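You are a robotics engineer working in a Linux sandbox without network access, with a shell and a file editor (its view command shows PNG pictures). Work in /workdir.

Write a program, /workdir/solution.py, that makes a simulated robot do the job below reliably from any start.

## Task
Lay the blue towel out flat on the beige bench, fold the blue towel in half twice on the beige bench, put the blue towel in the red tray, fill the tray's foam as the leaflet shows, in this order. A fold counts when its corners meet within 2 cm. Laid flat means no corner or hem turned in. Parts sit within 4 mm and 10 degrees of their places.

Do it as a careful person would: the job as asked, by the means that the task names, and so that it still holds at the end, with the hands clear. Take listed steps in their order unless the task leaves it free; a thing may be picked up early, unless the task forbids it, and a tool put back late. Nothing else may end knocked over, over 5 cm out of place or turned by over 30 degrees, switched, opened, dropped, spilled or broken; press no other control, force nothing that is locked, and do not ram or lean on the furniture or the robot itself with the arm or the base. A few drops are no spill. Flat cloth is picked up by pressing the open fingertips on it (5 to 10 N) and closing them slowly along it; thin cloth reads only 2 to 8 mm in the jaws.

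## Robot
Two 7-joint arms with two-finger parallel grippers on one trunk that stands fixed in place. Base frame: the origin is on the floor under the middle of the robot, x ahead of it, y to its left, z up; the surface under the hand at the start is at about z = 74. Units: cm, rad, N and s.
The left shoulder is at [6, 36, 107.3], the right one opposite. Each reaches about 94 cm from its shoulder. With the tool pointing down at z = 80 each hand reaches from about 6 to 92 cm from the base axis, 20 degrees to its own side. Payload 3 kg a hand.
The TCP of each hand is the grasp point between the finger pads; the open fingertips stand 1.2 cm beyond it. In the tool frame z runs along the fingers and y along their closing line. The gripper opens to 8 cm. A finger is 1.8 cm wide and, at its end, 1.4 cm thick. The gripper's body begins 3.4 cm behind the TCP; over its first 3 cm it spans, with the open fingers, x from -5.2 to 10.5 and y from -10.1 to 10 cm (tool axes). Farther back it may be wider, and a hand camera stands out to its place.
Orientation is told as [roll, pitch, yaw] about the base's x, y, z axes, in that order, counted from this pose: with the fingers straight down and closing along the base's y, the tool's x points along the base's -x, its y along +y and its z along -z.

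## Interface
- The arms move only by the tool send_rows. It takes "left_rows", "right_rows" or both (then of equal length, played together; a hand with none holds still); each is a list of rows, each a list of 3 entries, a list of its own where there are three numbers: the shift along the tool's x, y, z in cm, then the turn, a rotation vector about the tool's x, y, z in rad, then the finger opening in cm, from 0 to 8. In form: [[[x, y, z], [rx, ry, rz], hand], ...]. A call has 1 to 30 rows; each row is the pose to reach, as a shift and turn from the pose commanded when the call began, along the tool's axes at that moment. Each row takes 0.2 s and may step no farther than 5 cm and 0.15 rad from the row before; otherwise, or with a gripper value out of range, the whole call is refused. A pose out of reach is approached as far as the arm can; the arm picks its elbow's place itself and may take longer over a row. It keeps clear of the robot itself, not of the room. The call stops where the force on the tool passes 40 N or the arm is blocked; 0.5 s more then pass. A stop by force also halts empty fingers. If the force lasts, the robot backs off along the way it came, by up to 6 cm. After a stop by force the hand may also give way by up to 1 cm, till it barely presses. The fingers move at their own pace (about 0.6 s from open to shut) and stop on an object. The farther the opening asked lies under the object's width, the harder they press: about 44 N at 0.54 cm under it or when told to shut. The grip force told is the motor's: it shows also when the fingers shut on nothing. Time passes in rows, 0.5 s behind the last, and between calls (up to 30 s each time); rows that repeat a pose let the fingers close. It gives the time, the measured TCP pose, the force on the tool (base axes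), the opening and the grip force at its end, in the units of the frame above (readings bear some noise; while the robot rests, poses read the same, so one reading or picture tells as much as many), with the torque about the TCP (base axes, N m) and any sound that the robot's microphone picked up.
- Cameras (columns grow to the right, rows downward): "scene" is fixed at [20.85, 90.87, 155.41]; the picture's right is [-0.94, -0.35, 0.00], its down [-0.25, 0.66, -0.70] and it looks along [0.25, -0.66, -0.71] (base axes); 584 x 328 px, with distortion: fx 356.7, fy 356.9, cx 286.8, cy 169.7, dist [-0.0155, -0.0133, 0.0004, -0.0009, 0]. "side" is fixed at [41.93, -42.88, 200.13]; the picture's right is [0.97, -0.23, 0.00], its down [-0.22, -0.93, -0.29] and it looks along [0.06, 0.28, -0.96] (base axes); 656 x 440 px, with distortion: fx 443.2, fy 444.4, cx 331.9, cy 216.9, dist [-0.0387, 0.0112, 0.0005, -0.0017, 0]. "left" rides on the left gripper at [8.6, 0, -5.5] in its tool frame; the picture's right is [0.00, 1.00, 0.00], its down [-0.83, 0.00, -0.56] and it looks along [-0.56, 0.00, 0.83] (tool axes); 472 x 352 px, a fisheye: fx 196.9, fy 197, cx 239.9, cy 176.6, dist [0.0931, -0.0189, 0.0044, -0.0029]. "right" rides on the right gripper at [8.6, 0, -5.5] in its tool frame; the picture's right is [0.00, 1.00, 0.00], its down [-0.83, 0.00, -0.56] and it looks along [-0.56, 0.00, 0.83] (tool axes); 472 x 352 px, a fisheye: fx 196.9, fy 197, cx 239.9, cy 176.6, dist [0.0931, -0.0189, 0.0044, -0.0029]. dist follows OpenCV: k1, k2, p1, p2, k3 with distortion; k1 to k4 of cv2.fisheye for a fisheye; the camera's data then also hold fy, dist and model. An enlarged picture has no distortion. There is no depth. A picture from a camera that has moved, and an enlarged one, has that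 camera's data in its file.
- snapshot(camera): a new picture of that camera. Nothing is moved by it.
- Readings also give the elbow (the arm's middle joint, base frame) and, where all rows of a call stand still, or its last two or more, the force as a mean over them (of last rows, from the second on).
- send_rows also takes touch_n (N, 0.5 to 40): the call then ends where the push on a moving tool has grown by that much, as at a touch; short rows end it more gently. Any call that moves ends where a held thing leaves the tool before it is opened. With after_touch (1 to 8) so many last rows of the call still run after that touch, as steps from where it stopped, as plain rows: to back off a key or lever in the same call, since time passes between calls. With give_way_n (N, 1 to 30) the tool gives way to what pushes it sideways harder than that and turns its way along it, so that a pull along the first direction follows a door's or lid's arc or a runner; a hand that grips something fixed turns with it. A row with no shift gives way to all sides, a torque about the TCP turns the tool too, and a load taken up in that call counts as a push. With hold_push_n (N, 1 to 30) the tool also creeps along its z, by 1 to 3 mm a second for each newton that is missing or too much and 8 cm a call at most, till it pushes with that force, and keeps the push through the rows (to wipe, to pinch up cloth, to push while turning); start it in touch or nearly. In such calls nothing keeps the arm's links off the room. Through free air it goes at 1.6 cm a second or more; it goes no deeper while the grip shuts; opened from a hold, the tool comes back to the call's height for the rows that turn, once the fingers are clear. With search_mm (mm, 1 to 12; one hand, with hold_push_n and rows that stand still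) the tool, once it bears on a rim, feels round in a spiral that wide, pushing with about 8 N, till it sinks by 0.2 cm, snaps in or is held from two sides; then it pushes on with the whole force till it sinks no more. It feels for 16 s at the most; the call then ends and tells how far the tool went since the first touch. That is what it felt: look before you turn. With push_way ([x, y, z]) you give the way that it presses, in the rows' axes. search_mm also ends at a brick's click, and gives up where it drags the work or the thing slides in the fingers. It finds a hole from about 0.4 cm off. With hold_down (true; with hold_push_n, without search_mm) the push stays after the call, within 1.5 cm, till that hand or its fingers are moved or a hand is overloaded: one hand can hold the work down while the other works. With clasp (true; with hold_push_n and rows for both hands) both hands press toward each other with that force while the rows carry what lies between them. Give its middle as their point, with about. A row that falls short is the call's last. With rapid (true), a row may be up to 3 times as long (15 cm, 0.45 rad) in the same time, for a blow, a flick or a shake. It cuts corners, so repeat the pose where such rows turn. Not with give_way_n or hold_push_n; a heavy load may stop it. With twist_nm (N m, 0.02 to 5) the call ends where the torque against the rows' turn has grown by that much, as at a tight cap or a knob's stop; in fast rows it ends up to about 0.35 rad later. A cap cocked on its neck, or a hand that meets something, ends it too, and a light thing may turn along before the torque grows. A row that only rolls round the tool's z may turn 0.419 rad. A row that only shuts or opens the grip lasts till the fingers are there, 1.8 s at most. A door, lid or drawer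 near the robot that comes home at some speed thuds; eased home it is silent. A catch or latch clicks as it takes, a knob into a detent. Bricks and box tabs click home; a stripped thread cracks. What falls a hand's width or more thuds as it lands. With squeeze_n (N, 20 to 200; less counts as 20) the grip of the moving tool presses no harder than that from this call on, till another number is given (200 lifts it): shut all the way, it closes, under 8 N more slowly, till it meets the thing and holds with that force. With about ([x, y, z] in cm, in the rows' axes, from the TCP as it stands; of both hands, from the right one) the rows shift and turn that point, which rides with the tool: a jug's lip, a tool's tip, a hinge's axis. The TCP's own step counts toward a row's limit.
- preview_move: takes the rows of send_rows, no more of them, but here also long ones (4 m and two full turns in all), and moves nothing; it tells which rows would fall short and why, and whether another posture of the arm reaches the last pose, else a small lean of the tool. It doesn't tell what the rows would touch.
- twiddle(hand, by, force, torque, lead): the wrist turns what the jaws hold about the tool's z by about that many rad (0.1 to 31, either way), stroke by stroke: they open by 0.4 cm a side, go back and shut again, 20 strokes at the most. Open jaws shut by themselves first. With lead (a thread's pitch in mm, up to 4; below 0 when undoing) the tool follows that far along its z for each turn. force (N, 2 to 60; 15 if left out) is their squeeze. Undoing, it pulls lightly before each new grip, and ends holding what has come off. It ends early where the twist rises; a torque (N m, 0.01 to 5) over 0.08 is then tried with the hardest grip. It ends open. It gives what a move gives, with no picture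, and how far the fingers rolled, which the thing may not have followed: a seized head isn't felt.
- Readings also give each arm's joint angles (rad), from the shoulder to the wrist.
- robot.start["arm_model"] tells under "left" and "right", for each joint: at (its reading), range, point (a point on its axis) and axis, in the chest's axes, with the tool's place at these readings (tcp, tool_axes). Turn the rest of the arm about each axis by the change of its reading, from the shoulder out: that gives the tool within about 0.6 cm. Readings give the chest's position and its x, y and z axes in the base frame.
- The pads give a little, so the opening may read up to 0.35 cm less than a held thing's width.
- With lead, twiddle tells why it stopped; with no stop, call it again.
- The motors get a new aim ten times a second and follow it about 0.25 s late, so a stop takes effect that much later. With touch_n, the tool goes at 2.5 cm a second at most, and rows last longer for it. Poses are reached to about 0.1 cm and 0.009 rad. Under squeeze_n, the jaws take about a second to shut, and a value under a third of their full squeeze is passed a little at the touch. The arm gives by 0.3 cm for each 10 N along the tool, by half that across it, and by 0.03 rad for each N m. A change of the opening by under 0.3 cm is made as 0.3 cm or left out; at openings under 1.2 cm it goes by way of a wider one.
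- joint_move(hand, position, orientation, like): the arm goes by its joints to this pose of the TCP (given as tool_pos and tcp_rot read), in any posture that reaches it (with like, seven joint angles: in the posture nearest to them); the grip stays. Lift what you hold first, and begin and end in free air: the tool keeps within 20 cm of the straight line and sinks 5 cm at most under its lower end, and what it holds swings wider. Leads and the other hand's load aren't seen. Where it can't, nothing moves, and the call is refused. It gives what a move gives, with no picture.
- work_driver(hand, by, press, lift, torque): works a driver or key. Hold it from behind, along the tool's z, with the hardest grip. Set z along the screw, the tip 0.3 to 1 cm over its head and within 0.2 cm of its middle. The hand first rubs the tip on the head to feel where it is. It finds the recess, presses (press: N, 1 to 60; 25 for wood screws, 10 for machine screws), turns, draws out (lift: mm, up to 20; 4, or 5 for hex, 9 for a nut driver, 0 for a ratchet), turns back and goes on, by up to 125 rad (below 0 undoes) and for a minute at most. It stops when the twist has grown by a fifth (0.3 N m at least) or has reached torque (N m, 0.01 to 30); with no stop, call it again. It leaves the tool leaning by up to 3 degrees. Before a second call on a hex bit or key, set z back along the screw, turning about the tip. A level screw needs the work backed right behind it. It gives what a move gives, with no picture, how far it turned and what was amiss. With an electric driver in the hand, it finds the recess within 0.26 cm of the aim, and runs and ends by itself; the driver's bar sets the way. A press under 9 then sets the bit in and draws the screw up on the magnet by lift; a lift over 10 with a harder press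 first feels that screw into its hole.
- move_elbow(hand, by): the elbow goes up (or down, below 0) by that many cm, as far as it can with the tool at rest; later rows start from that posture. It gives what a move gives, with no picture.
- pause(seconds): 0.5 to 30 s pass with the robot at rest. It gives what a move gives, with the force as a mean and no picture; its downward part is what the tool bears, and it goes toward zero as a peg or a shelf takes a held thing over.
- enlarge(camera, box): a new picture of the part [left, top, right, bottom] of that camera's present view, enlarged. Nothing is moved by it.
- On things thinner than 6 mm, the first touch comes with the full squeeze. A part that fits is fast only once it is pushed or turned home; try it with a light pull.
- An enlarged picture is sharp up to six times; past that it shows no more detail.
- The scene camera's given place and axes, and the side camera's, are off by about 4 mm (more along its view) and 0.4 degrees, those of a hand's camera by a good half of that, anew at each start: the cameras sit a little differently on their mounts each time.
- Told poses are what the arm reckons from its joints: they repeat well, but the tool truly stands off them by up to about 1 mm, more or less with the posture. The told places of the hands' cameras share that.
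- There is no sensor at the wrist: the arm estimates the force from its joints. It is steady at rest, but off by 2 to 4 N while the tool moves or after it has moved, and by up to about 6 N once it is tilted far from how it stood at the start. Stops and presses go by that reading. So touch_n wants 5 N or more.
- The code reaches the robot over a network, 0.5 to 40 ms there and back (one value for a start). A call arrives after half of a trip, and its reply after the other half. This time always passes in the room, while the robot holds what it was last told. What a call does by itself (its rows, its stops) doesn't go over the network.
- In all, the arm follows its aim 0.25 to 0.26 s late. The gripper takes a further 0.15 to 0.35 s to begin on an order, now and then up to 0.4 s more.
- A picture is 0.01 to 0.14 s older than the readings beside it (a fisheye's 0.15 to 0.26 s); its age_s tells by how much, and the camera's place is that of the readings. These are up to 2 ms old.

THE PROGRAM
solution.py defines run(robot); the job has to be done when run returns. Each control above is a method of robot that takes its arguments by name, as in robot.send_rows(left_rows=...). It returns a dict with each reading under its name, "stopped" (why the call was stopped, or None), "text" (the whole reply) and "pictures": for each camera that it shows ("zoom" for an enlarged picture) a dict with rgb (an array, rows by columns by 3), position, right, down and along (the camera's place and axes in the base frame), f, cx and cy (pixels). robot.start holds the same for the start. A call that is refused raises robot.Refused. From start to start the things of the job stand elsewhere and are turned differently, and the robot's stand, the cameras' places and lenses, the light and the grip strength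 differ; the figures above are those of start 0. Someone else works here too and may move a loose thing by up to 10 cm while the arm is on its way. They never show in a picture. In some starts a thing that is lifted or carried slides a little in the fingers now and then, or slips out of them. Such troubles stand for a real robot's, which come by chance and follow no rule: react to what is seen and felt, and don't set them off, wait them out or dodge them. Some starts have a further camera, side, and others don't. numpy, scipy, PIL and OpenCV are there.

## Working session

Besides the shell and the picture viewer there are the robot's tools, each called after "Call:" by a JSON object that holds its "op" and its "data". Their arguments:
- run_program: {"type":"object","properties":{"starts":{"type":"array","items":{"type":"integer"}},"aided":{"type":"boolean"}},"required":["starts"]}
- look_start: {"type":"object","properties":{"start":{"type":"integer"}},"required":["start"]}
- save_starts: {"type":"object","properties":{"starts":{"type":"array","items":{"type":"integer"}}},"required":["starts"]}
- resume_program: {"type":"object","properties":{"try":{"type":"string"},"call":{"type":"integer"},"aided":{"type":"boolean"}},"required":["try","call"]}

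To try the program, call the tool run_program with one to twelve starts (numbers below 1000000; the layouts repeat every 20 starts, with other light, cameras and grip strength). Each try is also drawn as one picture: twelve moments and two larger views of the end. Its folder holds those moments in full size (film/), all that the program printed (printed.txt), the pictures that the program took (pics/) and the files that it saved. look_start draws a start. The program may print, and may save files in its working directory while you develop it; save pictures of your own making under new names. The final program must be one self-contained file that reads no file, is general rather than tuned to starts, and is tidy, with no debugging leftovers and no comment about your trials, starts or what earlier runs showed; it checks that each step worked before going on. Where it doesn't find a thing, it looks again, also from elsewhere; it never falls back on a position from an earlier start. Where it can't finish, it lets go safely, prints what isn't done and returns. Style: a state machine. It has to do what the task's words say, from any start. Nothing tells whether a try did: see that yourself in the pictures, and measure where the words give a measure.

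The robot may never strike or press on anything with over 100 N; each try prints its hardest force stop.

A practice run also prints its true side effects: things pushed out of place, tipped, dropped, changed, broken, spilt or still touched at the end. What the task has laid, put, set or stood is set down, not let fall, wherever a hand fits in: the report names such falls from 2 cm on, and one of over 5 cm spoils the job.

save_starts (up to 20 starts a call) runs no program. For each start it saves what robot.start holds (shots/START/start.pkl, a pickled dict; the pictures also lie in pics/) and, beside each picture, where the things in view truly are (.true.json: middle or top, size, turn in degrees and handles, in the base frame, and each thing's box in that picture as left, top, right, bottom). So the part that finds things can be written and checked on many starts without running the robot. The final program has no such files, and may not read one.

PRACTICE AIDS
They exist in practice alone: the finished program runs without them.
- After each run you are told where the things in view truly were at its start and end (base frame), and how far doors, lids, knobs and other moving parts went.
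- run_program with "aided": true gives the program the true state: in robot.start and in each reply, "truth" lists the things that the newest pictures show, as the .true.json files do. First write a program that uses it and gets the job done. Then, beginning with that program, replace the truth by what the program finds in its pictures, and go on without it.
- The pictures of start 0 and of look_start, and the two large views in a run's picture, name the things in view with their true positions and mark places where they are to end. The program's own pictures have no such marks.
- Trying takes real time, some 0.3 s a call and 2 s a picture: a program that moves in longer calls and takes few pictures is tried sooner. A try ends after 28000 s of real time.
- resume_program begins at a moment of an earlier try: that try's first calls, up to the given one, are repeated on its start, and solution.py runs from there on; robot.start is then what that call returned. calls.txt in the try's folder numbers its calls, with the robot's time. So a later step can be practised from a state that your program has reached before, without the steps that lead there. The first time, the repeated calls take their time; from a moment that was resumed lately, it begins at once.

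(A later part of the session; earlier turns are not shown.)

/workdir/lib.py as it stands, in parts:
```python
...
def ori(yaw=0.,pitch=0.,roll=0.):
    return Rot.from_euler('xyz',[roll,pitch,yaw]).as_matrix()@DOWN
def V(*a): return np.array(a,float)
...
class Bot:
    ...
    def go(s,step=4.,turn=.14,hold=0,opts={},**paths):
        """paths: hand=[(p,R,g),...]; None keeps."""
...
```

```bash
cd /workdir; for s in 13 9 15 3 0 19; do echo "=== $s"; cut -c1-220 runs/008_start$s/log.txt; done
```

```text
=== 13
[heap] t3/5 w 7.99 7.99 (29.2 17.4 0.1) (35.0 11.9 1.6) (29.6 4.5 1.1) (16.8 24.1 0.1) 0.31 top 5.8
   pressed [(np.float64(75.38), np.float64(7.0)), (np.float64(75.38), np.float64(6.2))] shut [(0.24, np.float64(75.41)), (0.34, np.float64(75.4))] lifted [0.24, 0.26]
[hang] t23/70 w 0.26 0.24 (19.4 33.1 5.9) (24.8 5.2 3.9) (23.0 2.0 34.3) (24.9 31.3 32.7) 0.13 top 35.5
   W 27 meas 26.93 Fy -1.1 0.7 d 30.3 {'left': 0.26, 'right': 0.24}
   W 27.6 meas 27.48 Fy -1.6 3.6 d 30.9 {'left': 0.26, 'right': 0.24}
   W 28.2 meas 27.85 Fy -6.0 7.0 d 31.2 {'left': 0.26, 'right': 0.24}
[far] t28/86 w 0.26 0.24 (31.2 34.8 4.1) (34.5 3.3 1.6) (35.8 0.9 32.2) (37.8 32.2 30.7) 0.12 top 33.5
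[laid] t32/102 w 0.26 0.24 (31.1 35.5 0.1) (33.2 2.1 0.1) (1.3 0.9 1.4) (4.0 32.2 0.8) 0.91 top 2.7
[flat1] t39/117 w 7.99 7.99 (31.1 35.5 0.1) (33.2 2.1 0.1) (-0.1 1.0 0.3) (3.8 32.0 1.1) 0.97 top 1.8
   pressed [(np.float64(75.36), np.float64(10.4)), (np.float64(75.42), np.float64(14.9))] shut [(0.24, np.float64(75.5)), (0.19, np.float64(75.44))] lifted [0.24, 0.19]
[grab] t45/135 w 0.19 0.24 (30.3 35.6 0.8) (31.5 2.0 0.1) (1.3 0.7 4.8) (4.6 32.3 0.9) 0.89 top 4.9
[up] t46/143 w 0.19 0.24 (26.0 37.6 0.5) (28.2 4.3 0.1) (4.1 0.6 13.3) (4.9 32.5 11.7) 0.71 top 15.4
[down] t47/146 w 0.19 0.24 (26.1 37.6 0.5) (27.9 4.3 0.1) (4.5 0.9 13.4) (6.8 33.2 11.7) 0.67 top 15.5
[fold1] t49/154 w 3.79 3.84 (26.0 37.6 0.6) (28.0 4.3 0.1) (-4.3 2.7 -1.8) (4.0 28.4 0.3) 0.79 top 3.4
   pressed [(np.float64(75.42), np.float64(8.7))] shut [(0.24, np.float64(75.39))] lifted [0.24]
[grab2] t58/176 w 3.79 0.24 (26.0 37.2 0.5) (25.8 3.7 0.1) (-2.2 0.6 1.0) (4.0 28.4 0.4) 0.76 top 4.0
[up2] t59/183 w 3.79 0.24 (26.1 37.1 0.4) (24.2 3.6 0.1) (-1.1 0.2 1.0) (4.0 28.4 0.5) 0.73 top 6.9
[down2] t60/189 w 3.79 0.24 (26.0 37.1 0.4) (23.4 3.7 0.1) (-0.5 0.1 0.9) (4.0 28.4 0.5) 0.72 top 7.3
[fold2] t62/198 w 7.97 5.02 (26.0 37.1 0.4) (23.6 3.7 0.1) (-1.2 0.3 0.9) (4.0 28.4 0.5) 0.74 top 3.4
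=== 9
[heap] t2/4 w 8.0 8.0 (22.8 24.5 0.1) (31.2 20.1 0.2) (29.5 11.6 0.1) (8.0 24.7 0.1) 0.34 top 5.5
   pressed [(np.float64(92.58), np.float64(-0.4)), (np.float64(96.79), np.float64(0.3))] shut [(0.0, np.float64(91.9)), (0.0, np.float64(95.91))] lifted [0.0, 0.0]
  STOPPED stopped in row 1 (left hand): the arm was blocked (arm near the other arm); the commanded pose is now the measured one
   pressed [(np.float64(90.11), np.float64(0.1)), (np.float64(95.6), np.float64(-0.6))] shut [(0.0, np.float64(89.42)), (0.0, np.float64(94.94))] lifted [0.0, 0.0]
  STOPPED stopped in row 1 (left hand): the arm was blocked (arm near the other arm); the commanded pose is now the measured one
   pressed [(np.float64(87.96), np.float64(-0.2)), (np.float64(94.78), np.float64(0.7))] shut [(0.0, np.float64(87.1)), (0.0, np.float64(93.9))] lifted [0.0, 0.0]
[hang] t18/30 w 0.0 0.0 (22.8 24.5 0.1) (31.2 20.1 0.2) (29.5 11.6 0.1) (8.0 24.7 0.1) 0.34 top 5.5
   W 27 meas 14.84 Fy 1.1 1.0 d 25.1 {'left': 0.0, 'right': 0.0}
   W 27.6 meas 14.85 Fy 1.0 1.0 d 25.1 {'left': 0.0, 'right': 0.0}
   W 28.2 meas 14.85 Fy 1.1 1.0 d 25.1 {'left': 0.0, 'right': 0.0}
   W 28.8 meas 15.01 Fy 0.2 0.9 d 25.1 {'left': 0.0, 'right': 0.0}
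   W 29.4 meas 15.12 Fy 0.5 0.9 d 25.1 {'left': 0.0, 'right': 0.0}
[far] t22/39 w 0.0 0.0 (22.8 24.5 0.1) (31.2 20.1 0.2) (29.5 11.6 0.1) (8.0 24.7 0.1) 0.34 top 5.5
=== 15
[heap] t2/4 w 8.0 8.0 (23.2 16.7 0.1) (27.2 11.6 1.4) (18.4 5.4 0.1) (10.9 28.1 0.1) 0.32 top 6.2
   pressed [(np.float64(75.37), np.float64(6.0)), (np.float64(75.31), np.float64(9.6))] shut [(0.27, np.float64(75.4)), (0.24, np.float64(75.4))] lifted [0.26, 0.24]
[hang] t14/46 w 0.24 0.26 (21.2 33.3 5.7) (25.4 4.7 6.4) (22.8 1.4 33.7) (24.9 31.4 32.7) 0.14 top 35.1
   W 27 meas 26.91 Fy 3.0 -0.2 d 30.9 {'left': 0.24, 'right': 0.26}
   W 27.6 meas 27.41 Fy -0.8 1.7 d 31.0 {'left': 0.24, 'right': 0.26}
   W 28.2 meas 27.79 Fy -6.8 7.1 d 31.3 {'left': 0.24, 'right': 0.26}
[far] t19/61 w 0.24 0.26 (34.0 32.9 3.8) (39.9 4.6 4.4) (35.7 0.7 31.7) (38.0 31.9 30.6) 0.12 top 33.0
[laid] t24/80 w 0.24 0.26 (32.0 32.7 0.6) (29.8 0.6 0.1) (1.1 0.9 1.3) (3.8 32.1 0.9) 0.85 top 2.7
[flat1] t28/90 w 3.84 3.76 (32.0 32.7 0.6) (29.7 0.6 0.1) (0.5 1.3 1.0) (3.5 31.7 1.1) 0.87 top 3.1
  STOPPED stopped in row 3 (left hand): the force on the tool passed its limit at 40 N (the readings are from after the stop); the commanded pose is now the measured one
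   pressed [(np.float64(75.43), np.float64(2.6)), (np.float64(75.49), np.float64(1.3))]  STOPPED stopped in row 2 (left hand): the force on the tool passed its limit at 40 N (the readings are from after the stop); the co
 shut [(0.32, np.float64(75.4)), (0.22, np.float64(75.45))] lifted [0.32, 0.22]
[hang] t39/123 w 0.22 0.32 (19.4 36.6 8.6) (22.5 4.3 6.8) (24.2 1.6 34.2) (25.1 29.2 31.3) 0.11 top 36.3
[far] t41/133 w 0.22 0.31 (30.4 33.1 6.6) (35.0 6.0 4.3) (37.2 0.7 32.2) (38.2 29.9 28.9) 0.11 top 34.0
[laid] t46/154 w 0.22 0.31 (28.5 30.5 0.1) (30.5 5.3 0.1) (2.6 0.8 1.8) (5.6 29.8 0.2) 0.77 top 3.4
[flat2] t52/168 w 7.98 7.93 (28.5 30.5 0.1) (30.5 5.3 0.1) (0.8 3.0 0.1) (5.5 29.7 0.5) 0.79 top 2.6
  STOPPED stopped in row 24 (right hand): the force on the tool passed its limit at 40 N (the readings are from after the stop); the commanded pose is now the measured one
   pressed [(np.float64(75.76), np.float64(1.1)), (np.float64(76.09), np.float64(1.2))] shut [(0.27, np.float64(75.63)), (0.26, np.float64(75.8))] lifted [0.27, 0.25]
[grab] t64/205 w 0.25 0.27 (27.2 30.7 0.1) (29.0 4.8 0.1) (1.7 2.2 2.7) (5.4 31.2 0.8) 0.73 top 4.6
[up] t66/218 w 0.25 0.25 (26.2 31.0 0.1) (27.8 5.2 0.1) (4.8 2.7 5.9) (5.5 30.9 5.0) 0.67 top 10.1
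[down] t66/222 w 0.25 0.25 (26.2 31.0 0.1) (27.8 5.2 0.1) (6.4 2.7 6.7) (5.7 30.8 5.0) 0.65 top 10.9
[fold1] t68/232 w 3.75 3.85 (26.2 31.0 0.1) (27.8 5.2 0.1) (4.9 2.8 0.1) (3.4 32.3 1.0) 0.74 top 3.0
   pressed [(np.float64(75.34), np.float64(3.6))] shut [(0.25, np.float64(75.34))] lifted [0.25]
[grab2] t76/250 w 3.75 0.25 (26.1 30.8 0.1) (26.4 3.7 0.1) (5.1 3.0 0.2) (3.6 32.4 0.8) 0.73 top 3.9
[up2] t79/257 w 3.75 0.25 (26.1 30.8 0.1) (14.7 11.0 3.3) (7.9 4.9 0.1) (3.6 32.4 0.7) 0.54 top 13.4
[down2] t79/262 w 3.75 0.25 (26.1 30.8 0.1) (14.9 10.5 3.4) (7.9 4.9 0.1) (3.6 32.4 0.7) 0.55 top 13.4
[fold2] t82/269 w 7.95 5.01 (26.1 30.8 0.1) (15.0 10.4 0.1) (7.6 5.1 0.2) (3.5 32.4 0.8) 0.57 top 3.5
=== 3
[heap] t2/5 w 8.0 8.0 (23.7 25.0 0.2) (31.2 18.7 1.2) (24.2 10.2 0.7) (11.8 31.4 0.1) 0.28 top 5.9
   pressed [(np.float64(75.36), np.float64(5.7)), (np.float64(75.42), np.float64(7.9))] shut [(1.25, np.float64(75.34)), (0.27, np.float64(75.43))] again [1.25, 0.27] lifted [1.25, 0.27]
[hang] t21/62 w 0.27 1.25 (19.8 34.4 5.4) (25.9 3.0 3.6) (23.5 2.0 34.7) (24.0 30.7 32.2) 0.13 top 35.5
   W 27 meas 27.02 Fy 0.7 0.8 d 29.8 {'left': 0.27, 'right': 1.25}
   W 27.6 meas 27.61 Fy 0.7 0.9 d 30.4 {'left': 0.27, 'right': 1.25}
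   W 28.2 meas 28.18 Fy 0.8 -0.8 d 31.0 {'left': 0.27, 'right': 1.25}
   W 28.8 meas 28.69 Fy 0.2 0.9 d 31.5 {'left': 0.27, 'right': 1.25}
   W 29.4 meas 29.26 Fy -1.9 2.1 d 32.1 {'left': 0.27, 'right': 1.25}
[far] t28/81 w 0.27 1.25 (31.2 34.6 3.6) (34.8 2.6 1.7) (36.7 0.4 32.7) (37.0 32.4 30.1) 0.13 top 33.6
[laid] t33/96 w 0.27 1.25 (32.5 35.3 0.1) (33.7 2.1 0.1) (2.0 0.3 1.8) (3.7 32.1 0.1) 0.93 top 2.7
[flat1] t40/110 w 8.0 7.96 (32.5 35.3 0.1) (33.7 2.1 0.1) (0.7 0.7 0.2) (3.5 32.2 0.1) 0.98 top 1.5
  STOPPED stopped in row 3 (right hand): the force on the tool passed its limit at 40 N (the readings are from after the stop); the commanded pose is now the measured one
   pressed [(np.float64(75.41), np.float64(1.7)), (np.float64(75.38), np.float64(0.5))] shut [(0.31, np.float64(75.38)), (0.27, np.float64(75.33))] lifted [0.2, 0.27]
[grab] t52/144 w 0.27 0.2 (31.0 35.7 0.1) (32.5 2.4 0.1) (1.2 0.5 2.8) (3.2 32.3 2.4) 0.93 top 5.3
[up] t55/156 w 0.27 0.2 (25.9 36.6 0.1) (27.9 3.5 0.1) (4.0 0.5 15.7) (5.0 32.4 15.2) 0.7 top 18.1
[down] t58/173 w 0.27 0.2 (26.0 36.7 0.1) (25.9 3.5 0.1) (25.2 3.9 1.7) (24.2 35.7 1.2) 0.37 top 4.0
[fold1] t63/195 w 7.96 8.0 (26.2 36.7 0.1) (25.9 3.5 0.1) (23.4 4.4 2.3) (22.8 35.4 1.4) 0.37 top 3.8
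   pressed [(np.float64(75.38), np.float64(5.9))] shut [(1.29, np.float64(75.37))] again [1.29] lifted [1.29]
[grab2] t73/224 w 7.96 1.29 (26.0 36.7 0.1) (25.5 3.1 0.1) (23.2 5.4 5.5) (22.8 34.4 1.7) 0.37 top 5.5
[up2] t76/235 w 7.96 1.29 (26.2 36.7 0.1) (27.2 17.2 0.8) (22.2 24.2 7.5) (23.0 34.8 1.5) 0.25 top 15.8
[down2] t77/243 w 7.96 1.29 (26.2 36.7 0.1) (26.8 23.7 0.3) (20.4 33.6 1.9) (27.2 35.2 3.2) 0.22 top 10.8
[fold2] t81/253 w 7.96 8.0 (26.2 36.7 0.1) (27.2 23.8 0.1) (20.2 33.4 2.2) (27.2 35.2 3.1) 0.24 top 4.6
=== 0
[heap] t2/4 w 8.0 8.0 (17.5 23.5 0.1) (25.8 18.3 1.8) (18.1 12.1 0.1) (1.4 26.1 0.1) 0.3 top 6.0
  STOPPED stopped in row 3 (left hand): the force on the tool passed its limit at 40 N (the readings are from after the stop); the commanded pose is now the measured one
   pressed [(np.float64(75.42), np.float64(1.1)), (np.float64(75.45), np.float64(0.2))]  STOPPED stopped in row 2 (left hand): the force on the tool passed its limit at 40 N (the readings are from after the stop); the co
 shut [(0.07, np.float64(75.46)), (0.26, np.float64(75.44))] lifted [0.07, 0.26]
   pressed [(np.float64(75.39), np.float64(9.2))] shut [(0.23, np.float64(75.39))] lifted [0.22]
[hang] t28/85 w 0.26 0.22 (20.9 32.2 5.5) (23.8 1.4 5.4) (24.2 -0.2 32.7) (23.3 31.6 32.4) 0.14 top 35.5
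   W 27 meas 26.23 Fy -16.2 13.8 d 30.7 {'left': 0.26, 'right': 0.22}
[far] t31/93 w 0.26 0.22 (33.0 32.6 3.6) (38.8 2.5 3.0) (37.5 2.1 28.3) (36.1 32.3 30.3) 0.12 top 32.9
[laid] t36/110 w 0.26 0.22 (30.8 34.4 0.6) (31.8 1.2 0.1) (4.8 3.2 0.2) (1.4 32.3 0.1) 0.9 top 2.4
[flat1] t43/125 w 7.96 7.99 (30.8 34.4 0.6) (31.8 1.2 0.1) (4.6 2.5 0.2) (1.8 31.7 0.1) 0.91 top 2.8
  STOPPED stopped in row 3 (left hand): the force on the tool passed its limit at 40 N (the readings are from after the stop); the commanded pose is now the measured one
   pressed [(np.float64(75.49), np.float64(1.9)), (np.float64(75.42), np.float64(-0.7))]  STOPPED stopped in row 2 (left hand): the force on the tool passed its limit at 40 N (the readings are from after the stop); the c
 shut [(0.01, np.float64(75.48)), (0.25, np.float64(75.37))] lifted [0.01, 0.24]
   pressed [(np.float64(75.46), np.float64(2.6))] shut [(0.19, np.float64(75.55))] lifted [0.19]
[hang] t61/188 w 0.24 0.19 (21.9 33.4 6.9) (22.9 0.6 6.7) (22.3 3.9 31.0) (23.2 31.7 32.4) 0.11 top 35.3
[far] t62/198 w 0.24 0.19 (35.0 32.4 4.6) (37.2 0.8 4.6) (35.2 3.1 29.0) (36.3 32.3 30.3) 0.11 top 33.2
[laid] t67/221 w 0.24 0.19 (29.8 32.8 0.8) (29.8 0.1 0.1) (3.2 2.6 0.1) (1.5 32.8 0.1) 0.87 top 2.5
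[flat2] t75/239 w 7.98 8.0 (29.8 32.9 0.8) (29.8 0.1 0.1) (2.8 2.5 0.6) (1.8 32.4 0.1) 0.89 top 2.8
   pressed [(np.float64(75.82), np.float64(20.4)), (np.float64(75.79), np.float64(22.5))] shut [(0.3, np.float64(75.65)), (0.26, np.float64(75.66))] lifted [0.3, 0.25]
[grab] t83/256 w 0.25 0.3 (29.0 33.3 0.7) (28.5 0.0 0.1) (3.3 3.1 2.0) (2.0 32.2 2.1) 0.82 top 5.5
[up] t84/264 w 0.25 0.3 (27.6 32.7 0.8) (26.8 0.0 0.1) (3.4 3.2 7.3) (3.5 32.2 8.5) 0.75 top 11.6
[down] t85/266 w 0.25 0.3 (27.6 32.7 0.8) (26.8 0.0 0.1) (3.8 3.2 7.4) (5.4 32.1 9.3) 0.72 top 12.4
[fold1] t87/276 w 3.74 3.8 (27.6 32.7 0.8) (26.6 0.0 0.1) (4.1 3.5 0.3) (5.3 33.2 0.3) 0.77 top 3.8
   pressed [(np.float64(75.37), np.float64(8.9))] shut [(0.2, np.float64(75.39))] lifted [0.2]
[grab2] t96/297 w 3.74 0.2 (27.6 32.6 0.5) (24.9 0.0 0.1) (4.6 3.2 0.9) (5.9 32.7 0.5) 0.71 top 3.8
[up2] t97/301 w 3.74 0.2 (27.6 32.6 0.5) (23.9 0.0 0.1) (4.6 3.2 0.9) (5.9 32.7 0.5) 0.7 top 4.7
[down2] t98/305 w 3.74 0.2 (27.6 32.6 0.5) (22.6 0.0 0.1) (4.6 3.2 0.9) (5.9 32.7 0.5) 0.69 top 5.1
[fold2] t100/311 w 7.98 5.0 (27.6 32.6 0.5) (22.6 0.0 0.1) (4.6 3.2 0.9) (5.9 32.7 0.5) 0.7 top 4.0
=== 19
[heap] t3/5 w 8.0 8.0 (32.5 26.8 0.1) (37.0 21.3 2.2) (30.7 12.9 0.1) (17.0 34.0 0.2) 0.3 top 5.8
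   pressed [(np.float64(75.37), np.float64(4.7)), (np.float64(75.39), np.float64(6.5))] shut [(0.26, np.float64(75.36)), (0.26, np.float64(75.38))] lifted [0.26, 0.26]
[hang] t18/53 w 0.26 0.26 (24.0 32.7 3.8) (27.0 1.3 3.6) (24.4 1.8 33.8) (24.5 31.9 33.9) 0.13 top 35.3
   W 27 meas 26.96 Fy 0.2 0.4 d 30.9 {'left': 0.26, 'right': 0.26}
   W 27.6 meas 27.55 Fy 0.1 -0.6 d 31.4 {'left': 0.26, 'right': 0.26}
   W 28.2 meas 28.22 Fy 0.3 0.7 d 32.1 {'left': 0.26, 'right': 0.26}
   W 28.8 meas 28.79 Fy 0.9 0.6 d 32.7 {'left': 0.26, 'right': 0.26}
   W 29.4 meas 29.38 Fy 0.3 1.5 d 33.3 {'left': 0.26, 'right': 0.26}
[far] t25/79 w 0.26 0.26 (32.8 32.9 2.1) (35.9 1.2 1.5) (37.4 0.3 31.8) (37.4 33.4 31.9) 0.11 top 33.3
[laid] t30/96 w 0.26 0.26 (33.2 33.7 0.3) (33.2 0.6 0.1) (2.8 0.4 1.0) (2.9 33.1 1.0) 0.95 top 2.4
[flat1] t36/109 w 8.0 8.0 (33.2 33.7 0.3) (33.2 0.6 0.1) (1.2 0.3 0.1) (1.5 33.0 0.1) 0.97 top 1.7
   pressed [(np.float64(75.36), np.float64(6.0)), (np.float64(75.33), np.float64(8.6))] shut [(0.26, np.float64(75.35)), (0.26, np.float64(75.35))] lifted [0.26, 0.26]
[grab] t44/124 w 0.26 0.26 (31.8 34.2 0.3) (32.2 0.9 0.1) (2.8 0.2 2.4) (2.5 32.9 2.4) 0.93 top 4.0
[up] t46/133 w 0.26 0.26 (28.0 33.7 0.3) (28.0 0.7 0.1) (5.1 0.2 15.3) (5.0 32.9 15.3) 0.72 top 16.9
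[down] t50/147 w 0.26 0.26 (27.9 33.7 0.1) (28.0 0.7 0.1) (26.5 0.9 1.2) (26.4 33.7 1.4) 0.43 top 2.9
[fold1] t56/165 w 7.97 8.0 (27.9 33.7 0.1) (28.0 0.7 0.1) (25.4 1.2 0.4) (26.0 34.1 0.7) 0.45 top 2.0
  STOPPED stopped in row 10 (right hand): the force on the tool passed its limit at 40 N (the readings are from after the stop); the commanded pose is now the measured one
  STOPPED stopped in row 4 (right hand): the force on the tool passed its limit at 52 N (the readings are from after the stop); the commanded pose is now the measured one
   pressed [(np.float64(78.07), np.float64(8.1))] shut [(0.0, np.float64(77.58))] lifted [0.0]
[grab2] t62/175 w 7.97 0.0 (27.9 33.7 0.1) (28.0 0.7 0.1) (25.4 1.2 0.4) (26.0 34.1 0.7) 0.45 top 2.0
[up2] t65/179 w 7.97 0.0 (27.9 33.7 0.1) (28.0 0.7 0.1) (25.4 1.2 0.4) (26.0 34.1 0.7) 0.45 top 2.0
[down2] t68/185 w 7.97 0.0 (27.9 33.7 0.1) (28.0 0.7 0.1) (25.4 1.2 0.4) (26.0 34.1 0.7) 0.45 top 2.0
[fold2] t72/193 w 7.97 8.0 (27.9 33.7 0.1) (28.0 0.7 0.1) (25.4 1.2 0.4) (26.0 34.1 0.7) 0.45 top 2.0
```

```bash
cd /workdir; ls runs/008_start13; cut -c1-260 runs/008_start13/calls.txt | tail -40; cat runs/008_start13/printed.txt | tail
```

```text
calls.txt
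film
film.png
flat1.pkl
fold1.pkl
fold2.pkl
heap.pkl
log.txt
mid.pkl
pics
printed.txt
solution.py
5 17.2 s send_rows
6 18.1 s send_rows
7 19.1 s send_rows
8 22.6 s send_rows
9 23.7 s send_rows
10 24.8 s send_rows
11 25.9 s send_rows
12 27.8 s send_rows
13 27.8 s snapshot
14 32.5 s send_rows
15 34.7 s send_rows
16 35.6 s send_rows
17 38.9 s send_rows
18 38.9 s enlarge
19 41.0 s send_rows
20 42.1 s send_rows
21 43.8 s send_rows
22 44.7 s send_rows
23 46.5 s send_rows
24 46.5 s snapshot
25 46.5 s snapshot
26 47.2 s send_rows
27 47.2 s snapshot
28 47.2 s snapshot
29 48.5 s send_rows
30 49.2 s send_rows
31 49.2 s enlarge
32 50.3 s send_rows
33 54.3 s send_rows
34 56.6 s send_rows
35 57.7 s send_rows
36 57.7 s snapshot
37 58.8 s send_rows
38 58.8 s snapshot
39 58.8 s snapshot
40 59.5 s send_rows
41 59.5 s snapshot
42 60.8 s send_rows
43 62.0 s send_rows
44 62.0 s enlarge
```

```bash
cd /workdir; cat show.py mont.py; ls runs/008_start13/pics runs/008_start13/film; python3 -c "
import pickle
s=pickle.load(open('shots/0/start.pkl','rb'))
print(s.keys()); import pprint; pprint.pprint(s['arm_model']); print(s['text'])"
```

```text
import sys,glob,re
from mont import *
# show.py run 'cam regex' scale [last n]
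run=sys.argv[1]; pat=sys.argv[2]; sc=float(sys.argv[3]); n=int(sys.argv[4]) if len(sys.argv)>4 else 99
ds=sorted(glob.glob(f'runs/{run}*'),key=lambda d:int(re.findall(r'start(\d+)',d)[0]))
L=[[f for f in sorted(glob.glob(d+'/pics/*.png'),key=lambda f:int(f.split('/')[-1].split('_')[0])) if re.search(pat,f.split('/')[-1]) and '/000_' not in f][-n:] for d in ds]
cols=max(map(len,L)); ims=[];lab=[]
if len(ds)==1: cols=min(cols,int(2000/(480*sc)))
for d,l in zip(ds,L):
    ims+=[cv2.resize(i,None,fx=472/max(i.shape[1],472),fy=472/max(i.shape[1],472),interpolation=cv2.INTER_AREA) for i in map(cv2.imread,l)]; lab+=[d.split('start')[1]+':'+f.split('/')[-1][:-4] for f in l]
    k=(-len(ims))%cols; ims+=[np.zeros((9,9,3),np.uint8)]*k; lab+=['']*k
if n==1: cols=min(len(ims),int(2000/(480*sc)))
cv2.imwrite('tmp/a.png',mont(ims,cols,sc,lab))
import sys,cv2,numpy as np
def mont(ims,cols,scale=1.0,labels=None):
    ims=[cv2.imread(i) if isinstance(i,str) else i for i in ims]
    if scale!=1: ims=[cv2.resize(i,None,fx=scale,fy=scale,interpolation=cv2.INTER_AREA if scale<1 else cv2.INTER_CUBIC) for i in ims]
    h=max(i.shape[0] for i in ims); w=max(i.shape[1] for i in ims)
    rows=(len(ims)+cols-1)//cols
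    o=np.zeros((rows*h,cols*w,3),np.uint8)
    for k,i in enumerate(ims):
        if i.ndim==2: i=cv2.cvtColor(i,cv2.COLOR_GRAY2BGR)
        i=i.copy()
        if labels is not None: cv2.putText(i,str(labels[k]),(3,14),0,0.5,(0,255,255),1)
        o[k//cols*h:k//cols*h+i.shape[0],k%cols*w:k%cols*w+i.shape[1]]=i
    return o
if __name__=='__main__':
    out=sys.argv[1]; cols=int(sys.argv[2]); sc=float(sys.argv[3]); fs=sys.argv[4:]
    cv2.imwrite(out,mont(fs,cols,sc,[f.split('/')[-1][:-4] for f in fs]))
runs/008_start13/film:
00_0s.png
01_10s.png
02_17s.png
03_23s.png
04_28s.png
05_28s.png
06_35s.png
07_41s.png
08_46s.png
09_54s.png
10_59s.png
11_62s.png

runs/008_start13/pics:
000_left.json
000_left.png
000_right.json
000_right.png
000_scene.json
000_scene.png
000_side.json
000_side.png
002_zoom.json
002_zoom.png
017_scene.json
017_scene.png
023_zoom.json
023_zoom.png
031_left.json
031_left.png
032_right.json
032_right.png
034_left.json
034_left.png
035_right.json
035_right.png
038_zoom.json
038_zoom.png
044_right.json
044_right.png
046_right.json
046_right.png
047_scene.json
047_scene.png
049_right.json
049_right.png
052_zoom.json
052_zoom.png
dict_keys(['stopped', 'text', 'time', 'left_tool_pos', 'left_tcp_rot', 'left_ft_force', 'left_torque', 'left_gripper_width', 'left_grip_force', 'left_joint angles', 'left_elbow', 'right_tool_pos', 'right_tcp_rot', 'right_ft_force', 'right_torque', 'right_gripper_width', 'right_grip_force', 'right_joint angles', 'right_elbow', 'chest position', 'chest axes', 'pictures', 'arm_model'])
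{'left': {'at': [0.18134, 0.20979, 0.0925, 1.91323, -0.02251, 1.0198, 0.28414],
          'axis': [[0.0, 0.0, -1.0],
                   [0.1804, 0.9836, 0.0],
                   [-0.2048, 0.0376, -0.9781],
                   [0.2684, 0.9631, -0.0192],
                   [-0.8179, 0.2384, 0.5237],
                   [0.2798, 0.9601, -0.0001],
                   [0.0001, 0.0, 1.0]],
          'point': [[6.0, 36.0, 0.0],
                    [6.0, 36.0, 0.0],
                    [12.47, 34.81, 30.91],
                    [20.24, 32.62, 29.2],
                    [55.84, 22.43, 16.12],
                    [55.84, 22.43, 16.12],
                    [64.29, 19.97, 5.41]],
          'range': [[-2.86234, 2.86234],
                    [-1.72788, 1.72788],
                    [-2.86234, 2.86234],
                    [0.10472, 3.03687],
                    [-2.86234, 2.86234],
                    [-0.57596, 3.12414],
                    [-3.64774, 2.07694]],
          'slides': [False, False, False, False, False, False, False],
          'tcp': [64.29, 19.97, -4.59],
          'tool_axes': [[-1.0, -0.0005, 0.0001],
                        [-0.0005, 1.0, 0.0],
                        [-0.0001, 0.0, -1.0]]},
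 'right': {'at': [0.29514, -0.05271, 0.07837, 2.3534, 0.00576, 0.8409, 0.37018],
           'axis': [[0.0, 0.0, 1.0],
                    [-0.2909, 0.9568, 0.0],
                    [-0.0504, -0.0153, 0.9986],
                    [-0.3647, 0.9311, -0.0041],
                    [0.6948, 0.2692, -0.667],
                    [-0.3611, 0.9325, 0.0002],
                    [-0.0002, 0.0001, -1.0]],
           'point': [[6.0, -36.0, 0.0],
                     [6.0, -36.0, 0.0],
                     [4.41, -36.48, 31.56],
                     [12.08, -33.48, 31.99],
                     [43.87, -21.11, 12.52],
                     [43.87, -21.11, 12.52],
                     [52.08, -17.93, 1.82]],
           'range': [[-2.86234, 2.86234],
                     [-1.72788, 1.72788],
                     [-2.86234, 2.86234],
                     [0.10472, 3.03687],
                     [-2.86234, 2.86234],
                     [-0.57596, 3.12414],
                     [-3.64774, 2.07694]],
           'slides': [False, False, False, False, False, False, False],
           'tcp': [52.07, -17.93, -8.18],
           'tool_axes': [[-1.0, 0.0008, 0.0002],
                         [0.0008, 1.0, 0.0001],
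                         [-0.0002, 0.0001, -1.0]]}}
time: 0.0
left_tool_pos: [64.29, 19.95, 102.71]
left_tcp_rot: [0.0, 0.0, 0.0]
left_ft_force: [0.0, 0.0, 0.0]
left_torque: [0.0, 0.0, 0.0]
left_gripper_width: 8.0
left_grip_force: 0.1
left_joint angles: [0.182, 0.209, 0.093, 1.913, -0.023, 1.019, 0.284]
left_elbow: [20.21, 32.59, 136.51]
right_tool_pos: [52.04, -17.95, 99.1]
right_tcp_rot: [0.0, 0.0, -0.002]
right_ft_force: [0.0, 0.0, 0.0]
right_torque: [0.0, 0.0, 0.0]
right_gripper_width: 8.0
right_grip_force: 0.2
right_joint angles: [0.295, -0.052, 0.079, 2.353, 0.005, 0.841, 0.37]
right_elbow: [12.11, -33.5, 139.3]
chest position: [-0.02, 0.01, 107.31]
chest axes: [[1.0, -0.0002, 0.0], [0.0002, 1.0, 0.0], [0.0, 0.0, 1.0]]
```

```bash
cd /workdir; python3 mont.py tmp/a.png 3 1.0 runs/008_start13/film/0[3-9]*.png runs/008_start13/pics/017_scene.png runs/008_start13/pics/023_zoom.png; python3 -c "
import cv2;print(cv2.imread('/workdir/tmp/a.png').shape)"
```

```text
(1416, 1920, 3)
```

View /workdir/tmp/a.png

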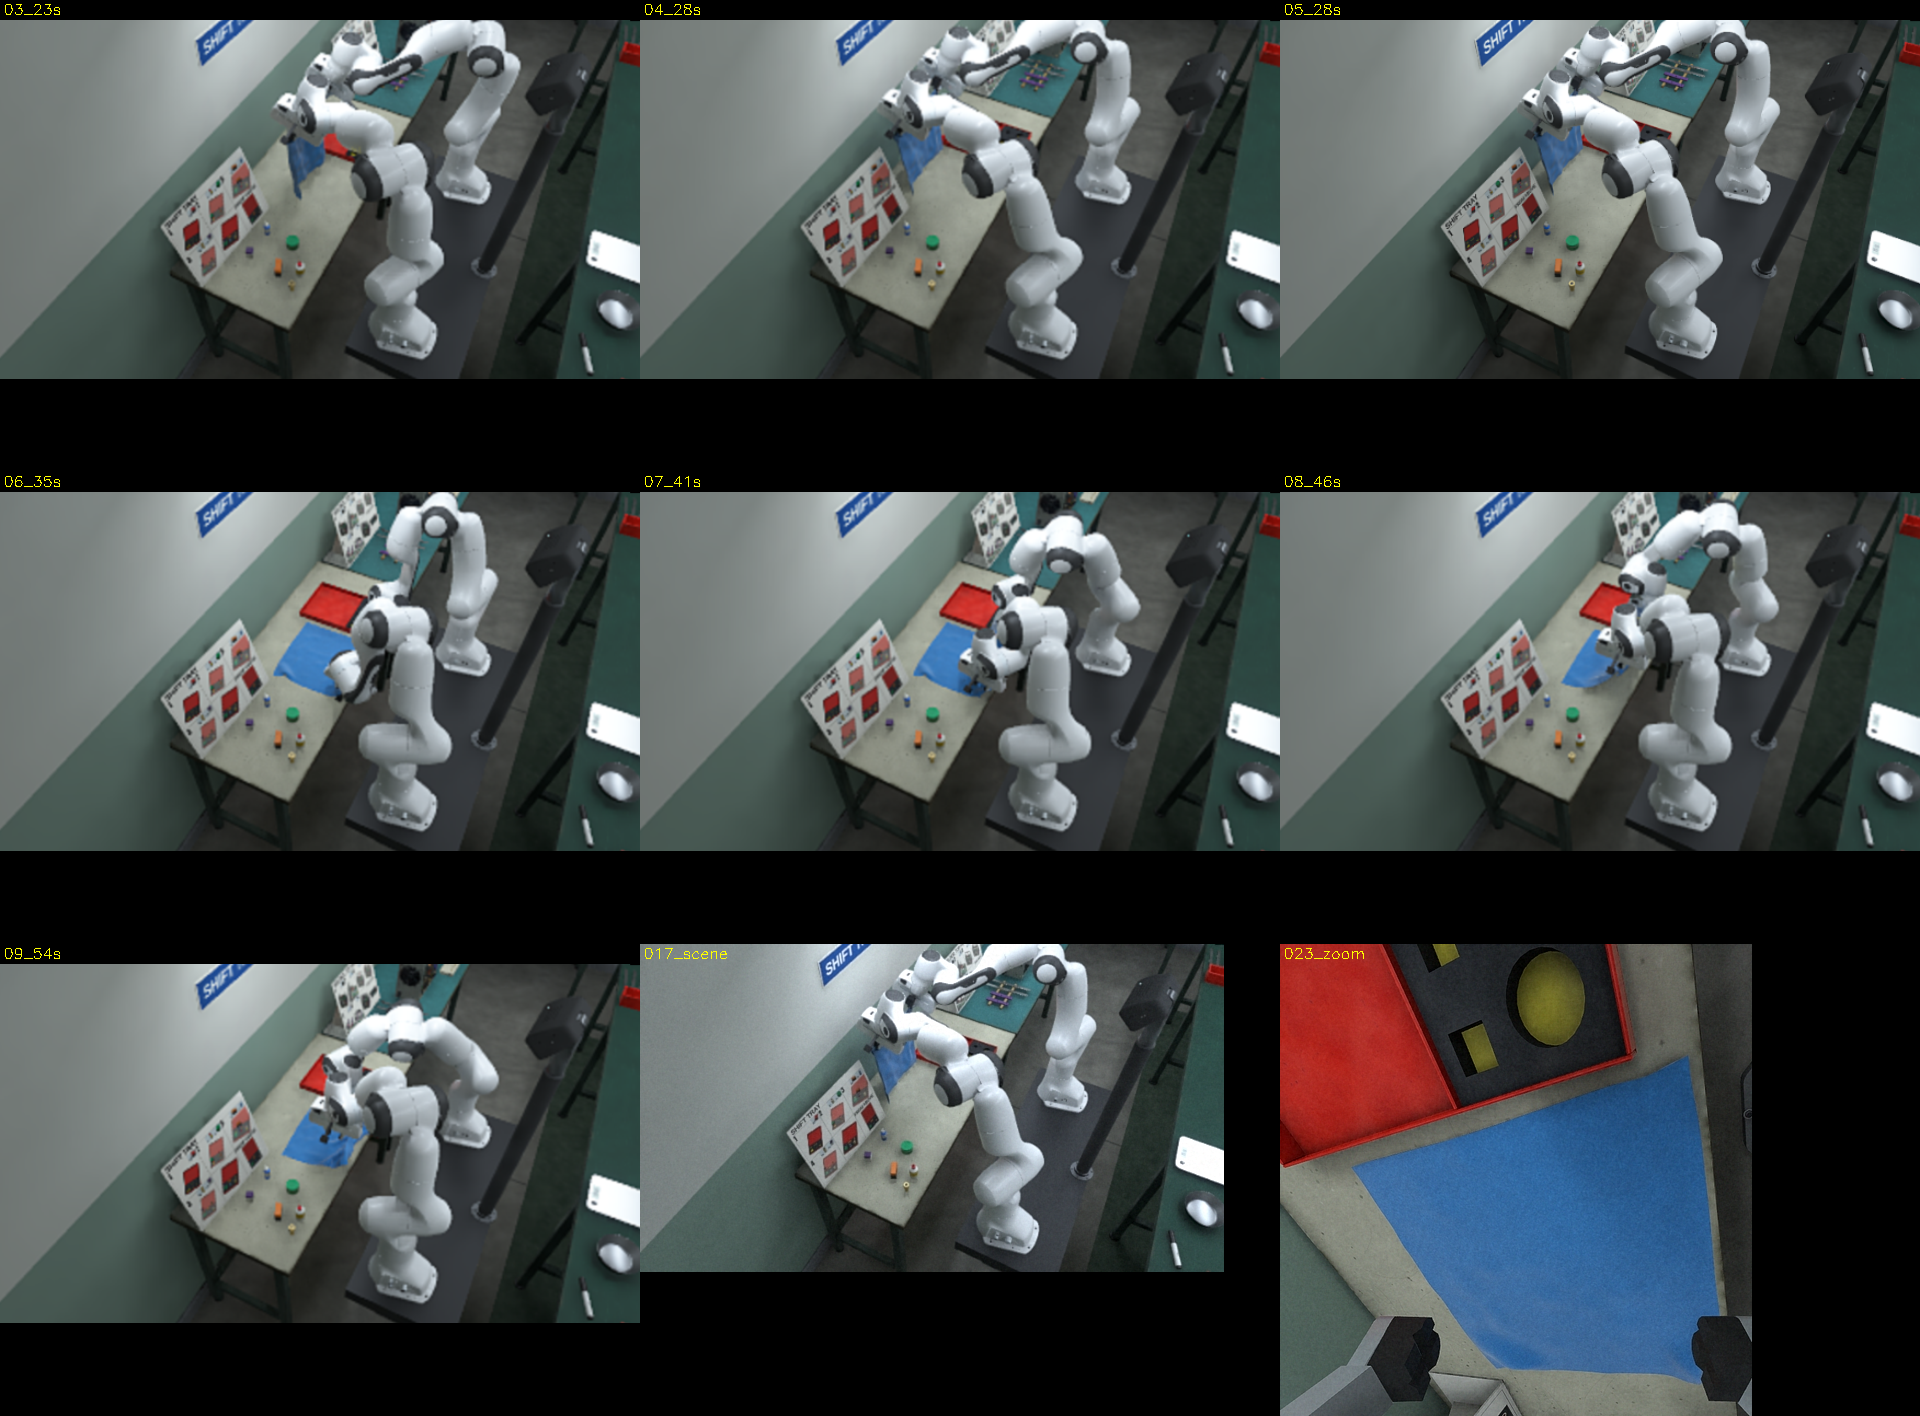

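```bash
cd /workdir; cat > solution.py <<'E'
import sys,os
sys.path.insert(0,'/workdir')
from lib import *
YAW={'left':-np.pi/2,'right':np.pi/2}
def run(robot):
    b=Bot(robot); b.g={'left':0,'right':0}
    print(robot.start['text'])
    p={h:b.p[h].copy() for h in YAW}
    r=b.go(step=2.5,**{h:[(p[h]+V(1,0,2),ori(YAW[h])),(p[h]+V(3,0,12),)] for h in YAW})
    print(r['text']); print([k for k in r])
    r=b.go(step=2.5,**{h:[(p[h]+V(13,0,12),)] for h in YAW})
    print(r['text'])
E
```

```text
(no output)
```

Call:
{"op": "resume_program", "data": {"try": "runs/008_start13", "call": 22, "aided": true}}

```text
start 13: the program ran to its end; ended at 47 s after 2 calls; force stops 0; side effects: shift towel is still touched; picture: runs/009_start13/film.png
truly, at the start (base frame, cm): blue towel middle [61.5, -11.7, 75.9], its own corners [[65.2, -10.1, 74.1], [70.9, -15.6, 75.6], [65.6, -23.0, 75.1], [52.7, -3.4, 74.1]], 31% lying open; beige bench top [59.7, -7.0, 74.0], turned -90.0 degrees; red tray top [63.0, -39.0, 74.4], turned -90.0 degrees; grease tin middle [50.2, 22.5, 75.8], turned 7.0 degrees; oil bottle middle [42.0, 32.1, 78.3], turned -12.0 degrees; threadlock bottle middle [61.6, 21.7, 77.5], turned 20.0 degrees; bit case middle [49.5, 34.5, 76.1], turned -66.0 degrees; earplug case middle [62.0, 33.5, 76.0], turned 24.0 degrees; air coupling middle [41.5, 38.9, 76.1], turned 105.0 degrees; leaflet middle [75.8, 31.4, 88.3], turned -94.0 degrees; red tray middle [56.5, -39.0, 75.5], turned -90.0 degrees
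truly, at the end (base frame, cm): blue towel middle [50.4, -8.6, 78.5], its own corners [[64.2, 8.4, 74.7], [64.6, -24.9, 74.1], [39.9, -26.9, 87.7], [44.7, 4.8, 85.4]], 69% lying open; beige bench top [59.7, -7.0, 74.0], turned -90.0 degrees; red tray top [63.0, -39.0, 74.4], turned -90.0 degrees; grease tin middle [50.2, 22.5, 75.8], turned 7.0 degrees; oil bottle middle [42.0, 32.1, 78.3], turned -12.0 degrees; threadlock bottle middle [61.6, 21.7, 77.5], turned 20.0 degrees; bit case middle [49.5, 34.5, 76.1], turned -66.0 degrees; earplug case middle [62.0, 33.5, 76.0], turned 24.0 degrees; air coupling middle [41.5, 38.9, 76.1], turned 105.0 degrees; red tray middle [56.5, -39.0, 75.5], turned -90.0 degrees; leaflet middle [75.8, 31.4, 88.3], turned -94.0 degrees
ol_pos: [42.27, 2.24, 87.63]
left_tcp_rot: [-0.002, 0.0, -1.574]
left_ft_force: [2.1, -0.2, -0.3]
left_torque: [-0.26, 0.18, -0.03]
left_gripper_width: 0.19
left_grip_force: 28.1
left_joint angles: [1.107, 0.194, -0.346, 2.414, 0.127, 0.552, -0.916]
left_elbow: [14.6, 25.0, 136.8]
right_tool_pos: [39.54, -24.6, 86.65]
right_tcp_rot: [-0.007, -0.004, 1.574]
right_ft_force: [0.6, 2.0, 1.5]
right_torque: [-0.07, 0.05, -0.12]
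right_gripper_width: 0.24
right_grip_force: 28.1
right_joint angles: [-2.374, -0.309, 2.621, 2.313, -2.855, -0.571, 1.593]
right_elbow: [20.7, -27.58, 135.19]
right hand out of reach, approached as far as the arm can: row 6 (row 6: joint 5, 6 at its end (1 is at the shoulder); short by 1.1 cm and 0.0 rad)
left joints allow a turn about the tool's z of: [2.793, -3.665]
right joints allow a turn about the tool's z of: [0.524, -5.236]
chest position: [0.0, -0.04, 107.29]
chest axes: [[1.0, 0.0, 0.0], [0.0, 1.0, 0.0002], [0.0, -0.0002, 1.0]]
['stopped', 'text', 'time', 'left_tool_pos', 'left_tcp_rot', 'left_ft_force', 'left_torque', 'left_gripper_width', 'left_grip_force', 'left_joint angles', 'left_elbow', 'right_tool_pos', 'right_tcp_rot', 'right_ft_force', 'right_torque', 'right_gripper_width', 'right_grip_force', 'right_joint angles', 'right_elbow', 'right hand out of reach, approached as far as the arm can', "left joints allow a turn about the tool's z of", "right joints allow a turn about the tool's z of", 'chest position', 'chest axes', 'truth', 'pictures']
time: 47.1
left_tool_pos: [44.36, 2.25, 88.13]
left_tcp_rot: [-0.002, 0.0, -1.574]
left_ft_force: [-1.2, -0.5, -0.9]
left_torque: [-0.29, -0.22, -0.05]
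left_gripper_width: 0.19
left_grip_force: 28.2
left_joint angles: [1.077, 0.218, -0.347, 2.36, 0.138, 0.581, -0.949]
left_elbow: [15.3, 24.6, 136.51]
right_tool_pos: [39.94, -24.49, 86.65]
right_tcp_rot: [-0.012, -0.007, 1.574]
right_ft_force: [1.4, 2.1, 0.2]
right_torque: [-0.12, 0.15, -0.1]
right_gripper_width: 0.24
right_grip_force: 27.6
right_joint angles: [-2.379, -0.314, 2.62, 2.304, -2.845, -0.571, 1.58]
right_elbow: [20.81, -27.51, 135.2]
right hand out of reach, approached as far as the arm can: row 1 (row 1: joint 5, 6 at its end (1 is at the shoulder); short by 1.8 cm and 0.0 rad)
left joints allow a turn about the tool's z of: [2.793, -3.665]
right joints allow a turn about the tool's z of: [0.524, -5.236]
chest position: [-0.02, -0.01, 107.29]
chest axes: [[1.0, 0.0, 0.0002], [0.0, 1.0, -0.0001], [-0.0002, 0.0001, 1.0]]
```

```bash
cd /workdir; ls shots/0 shots/0/pics; python3 - <<'E'
import json,glob,numpy as np
for s in range(20):
    T={}
    for f in glob.glob(f'shots/{s}/pics/*.true.json'):
        d=json.load(open(f))
        d=d if isinstance(d,list) else d.get('things',d)
        for t in d: T[t['name']+('_top' if 'top' in t else '')]=t
    if s==0: print(T['blue towel'],T['leaflet'],T['red tray_top'],T['red tray'])
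    B=T['beige bench_top']['top']; e=B[0]-23.75; ty=T['red tray']['centre'][1]+11.5
    L=T['leaflet']; a=np.radians(L['turn'] if 'turn' in L else L.get('yaw',0))
    print(s,'edge %.1f ty %.1f'%(e,ty),'leaf',np.round(np.array(L['centre'][:2])-[e,ty],1),round(np.degrees(a)),'own',[tuple(np.round(np.array(c[:2])-[e,ty]).astype(int).tolist()) for c in T['blue towel']['own_corners']])
E
```

```text
shots/0:
pics
start.pkl

shots/0/pics:
000_left.json
000_left.png
000_left.true.json
000_right.json
000_right.png
000_right.true.json
000_scene.json
000_scene.png
000_scene.true.json
000_side.json
000_side.png
000_side.true.json
{'name': 'blue towel', 'centre': [50.6, -1.5, 76.1], 'corners': [[61.7, -4.2, 75.8], [56.4, 5.3, 75.9], [36.6, 2.3, 74.5], [39.8, -8.2, 75.3]], 'top_z': 80.0, 'own_corners': [[53.5, 1.0, 74.1], [61.7, -4.2, 75.8], [54.1, -10.4, 74.1], [37.4, 3.6, 74.1]], 'lies_open': 0.3, 'box': [33, -57, 181, 118]} {'name': 'leaflet', 'centre': [76.2, 33.4, 88.3], 'size': [42.0, 14.5, 28.7], 'yaw': -91.0, 'tilt': 0, 'foot_top_z': [74.0, 102.7], 'box': [165, 131, 469, 323]} {'name': 'red tray', 'top': [63.0, -34.0, 74.4], 'size': [22.2, 21.4], 'yaw': -90.0} {'name': 'red tray', 'centre': [56.5, -34.0, 75.5], 'size': [23.0, 35.0, 3.0], 'yaw': -90.0, 'tilt': 0, 'foot_top_z': [74.0, 77.0], 'box': [-3, -17, 107, 168]}
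0 edge 36.0 ty -22.5 leaf [40.2 55.9] -91 own [(18, 24), (26, 18), (18, 12), (1, 26)]
1 edge 36.0 ty -17.5 leaf [40.6 58.3] -91 own [(28, 24), (37, 21), (33, 10), (13, 26)]
2 edge 41.0 ty -12.5 leaf [40.4 59. ] -90 own [(23, 16), (29, 11), (22, 3), (7, 23)]Traceback (most recent call last):
  File "<stdin>", line 10, in <module>
KeyError: 'leaflet'
```

```bash
cd /workdir; python3 - <<'E'
import json,glob,numpy as np,pickle
A={}
for s in range(20):
    T={}
    T.update(pickle.load(open(f'data/survey{s}.pkl','rb'))['truth'])
    for f in glob.glob(f'shots/{s}/pics/*.true.json'):
        d=json.load(open(f))
        for t in d: T[t['name']+('_top' if 'top' in t else '')]=t
    A[s]=T
    B=T['beige bench_top']['top']; e=B[0]-23.75; ty=T['red tray']['centre'][1]+11.5
    L=T.get('leaflet',{'centre':[0,0],'yaw':0})
    print(s,'edge %.1f ty %.1f'%(e,ty),'leaf',np.round(np.array(L['centre'][:2])-[e,ty],1),L['yaw'],'own',[tuple(np.round(np.array(c[:2])-[e,ty]).astype(int).tolist()) for c in T['blue towel']['own_corners']])
pickle.dump(A,open('data/truth.pkl','wb'))
E
```

```text
Traceback (most recent call last):
  File "<stdin>", line 8, in <module>
TypeError: string indices must be integers, not 'str'
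```

```bash
cd /workdir; python3 - <<'E'
import json,glob,numpy as np,pickle
A={}
for s in range(20):
    T={}
    T.update(pickle.load(open(f'data/survey{s}.pkl','rb'))['truth'])
    for f in glob.glob(f'shots/{s}/pics/*.true.json'):
        d=json.load(open(f))
        d=d if isinstance(d,list) else d.get('things',d)
        for t in d: T[t['name']+('_top' if 'top' in t else '')]=t
    A[s]=T
    B=T['beige bench_top']['top']; e=B[0]-23.75; ty=T['red tray']['centre'][1]+11.5
    L=T.get('leaflet',{'centre':[0,0],'yaw':0})
    print(s,'edge %.1f ty %.1f'%(e,ty),'leaf',np.round(np.array(L['centre'][:2])-[e,ty],1),L['yaw'],'own',*['%d,%d'%tuple(np.round(np.array(c[:2])-[e,ty])) for c in T['blue towel']['own_corners']])
pickle.dump(A,open('data/truth.pkl','wb'))
E
```

```text
0 edge 36.0 ty -22.5 leaf [40.2 55.9] -91.0 own 18,24 26,18 18,12 1,26
1 edge 36.0 ty -17.5 leaf [40.6 58.3] -91.0 own 28,24 37,21 33,10 13,26
2 edge 41.0 ty -12.5 leaf [40.4 59. ] -90.0 own 23,16 29,11 22,3 7,23
3 edge 46.0 ty -12.5 leaf [38.9 56.3] -90.0 own 24,25 31,19 24,10 12,31
4 edge 46.0 ty -17.5 leaf [40.  58.1] -89.0 own 28,24 34,16 29,11 16,31
5 edge 31.0 ty -22.5 leaf [39.4 58.4] -93.0 own 28,22 32,13 25,8 18,32
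6 edge 31.0 ty -12.5 leaf [37.3 57.4] -82.0 own 28,21 35,15 26,6 15,28
7 edge 36.0 ty -22.5 leaf [40.3 58.3] -90.0 own 27,18 31,10 23,5 16,28
8 edge 26.0 ty -12.5 leaf [38.6 59.5] -91.0 own 21,19 23,10 20,7 12,28
9 edge 36.0 ty -22.5 leaf [40.4 59. ] -90.0 own 23,24 31,20 29,12 8,25
10 edge 36.0 ty -22.5 leaf [39.8 54.6] -90.0 own 30,16 34,6 25,1 21,25
11 edge 31.0 ty -27.5 leaf [40.4 59. ] -90.0 own 27,18 31,12 22,7 16,30
12 edge 41.0 ty -22.5 leaf [40.4 59. ] -90.0 own 26,19 29,11 26,8 15,26
13 edge 36.0 ty -27.5 leaf [39.8 58.9] -94.0 own 29,17 35,12 30,4 17,24
14 edge 36.0 ty -17.5 leaf [40.2 53.9] -89.0 own 28,24 34,19 29,12 15,33
15 edge 36.0 ty -7.5 leaf [36.8 53.8] -89.0 own 23,17 27,12 18,5 11,28
16 edge 41.0 ty -12.5 leaf [40.9 57.6] -91.0 own 19,25 26,19 20,10 6,31
17 edge 26.0 ty -12.5 leaf [38.4 57.3] -84.0 own 32,19 40,15 36,5 15,21
18 edge 26.0 ty -7.5 leaf [41.  55.2] -91.0 own 32,21 40,18 39,9 19,20
19 edge 41.0 ty -17.5 leaf [39.8 55.2] -91.0 own 33,27 37,21 31,13 17,34
```

```bash
cd /workdir; python3 show.py 008 zoom 0.6
```

```text
(no output)
```

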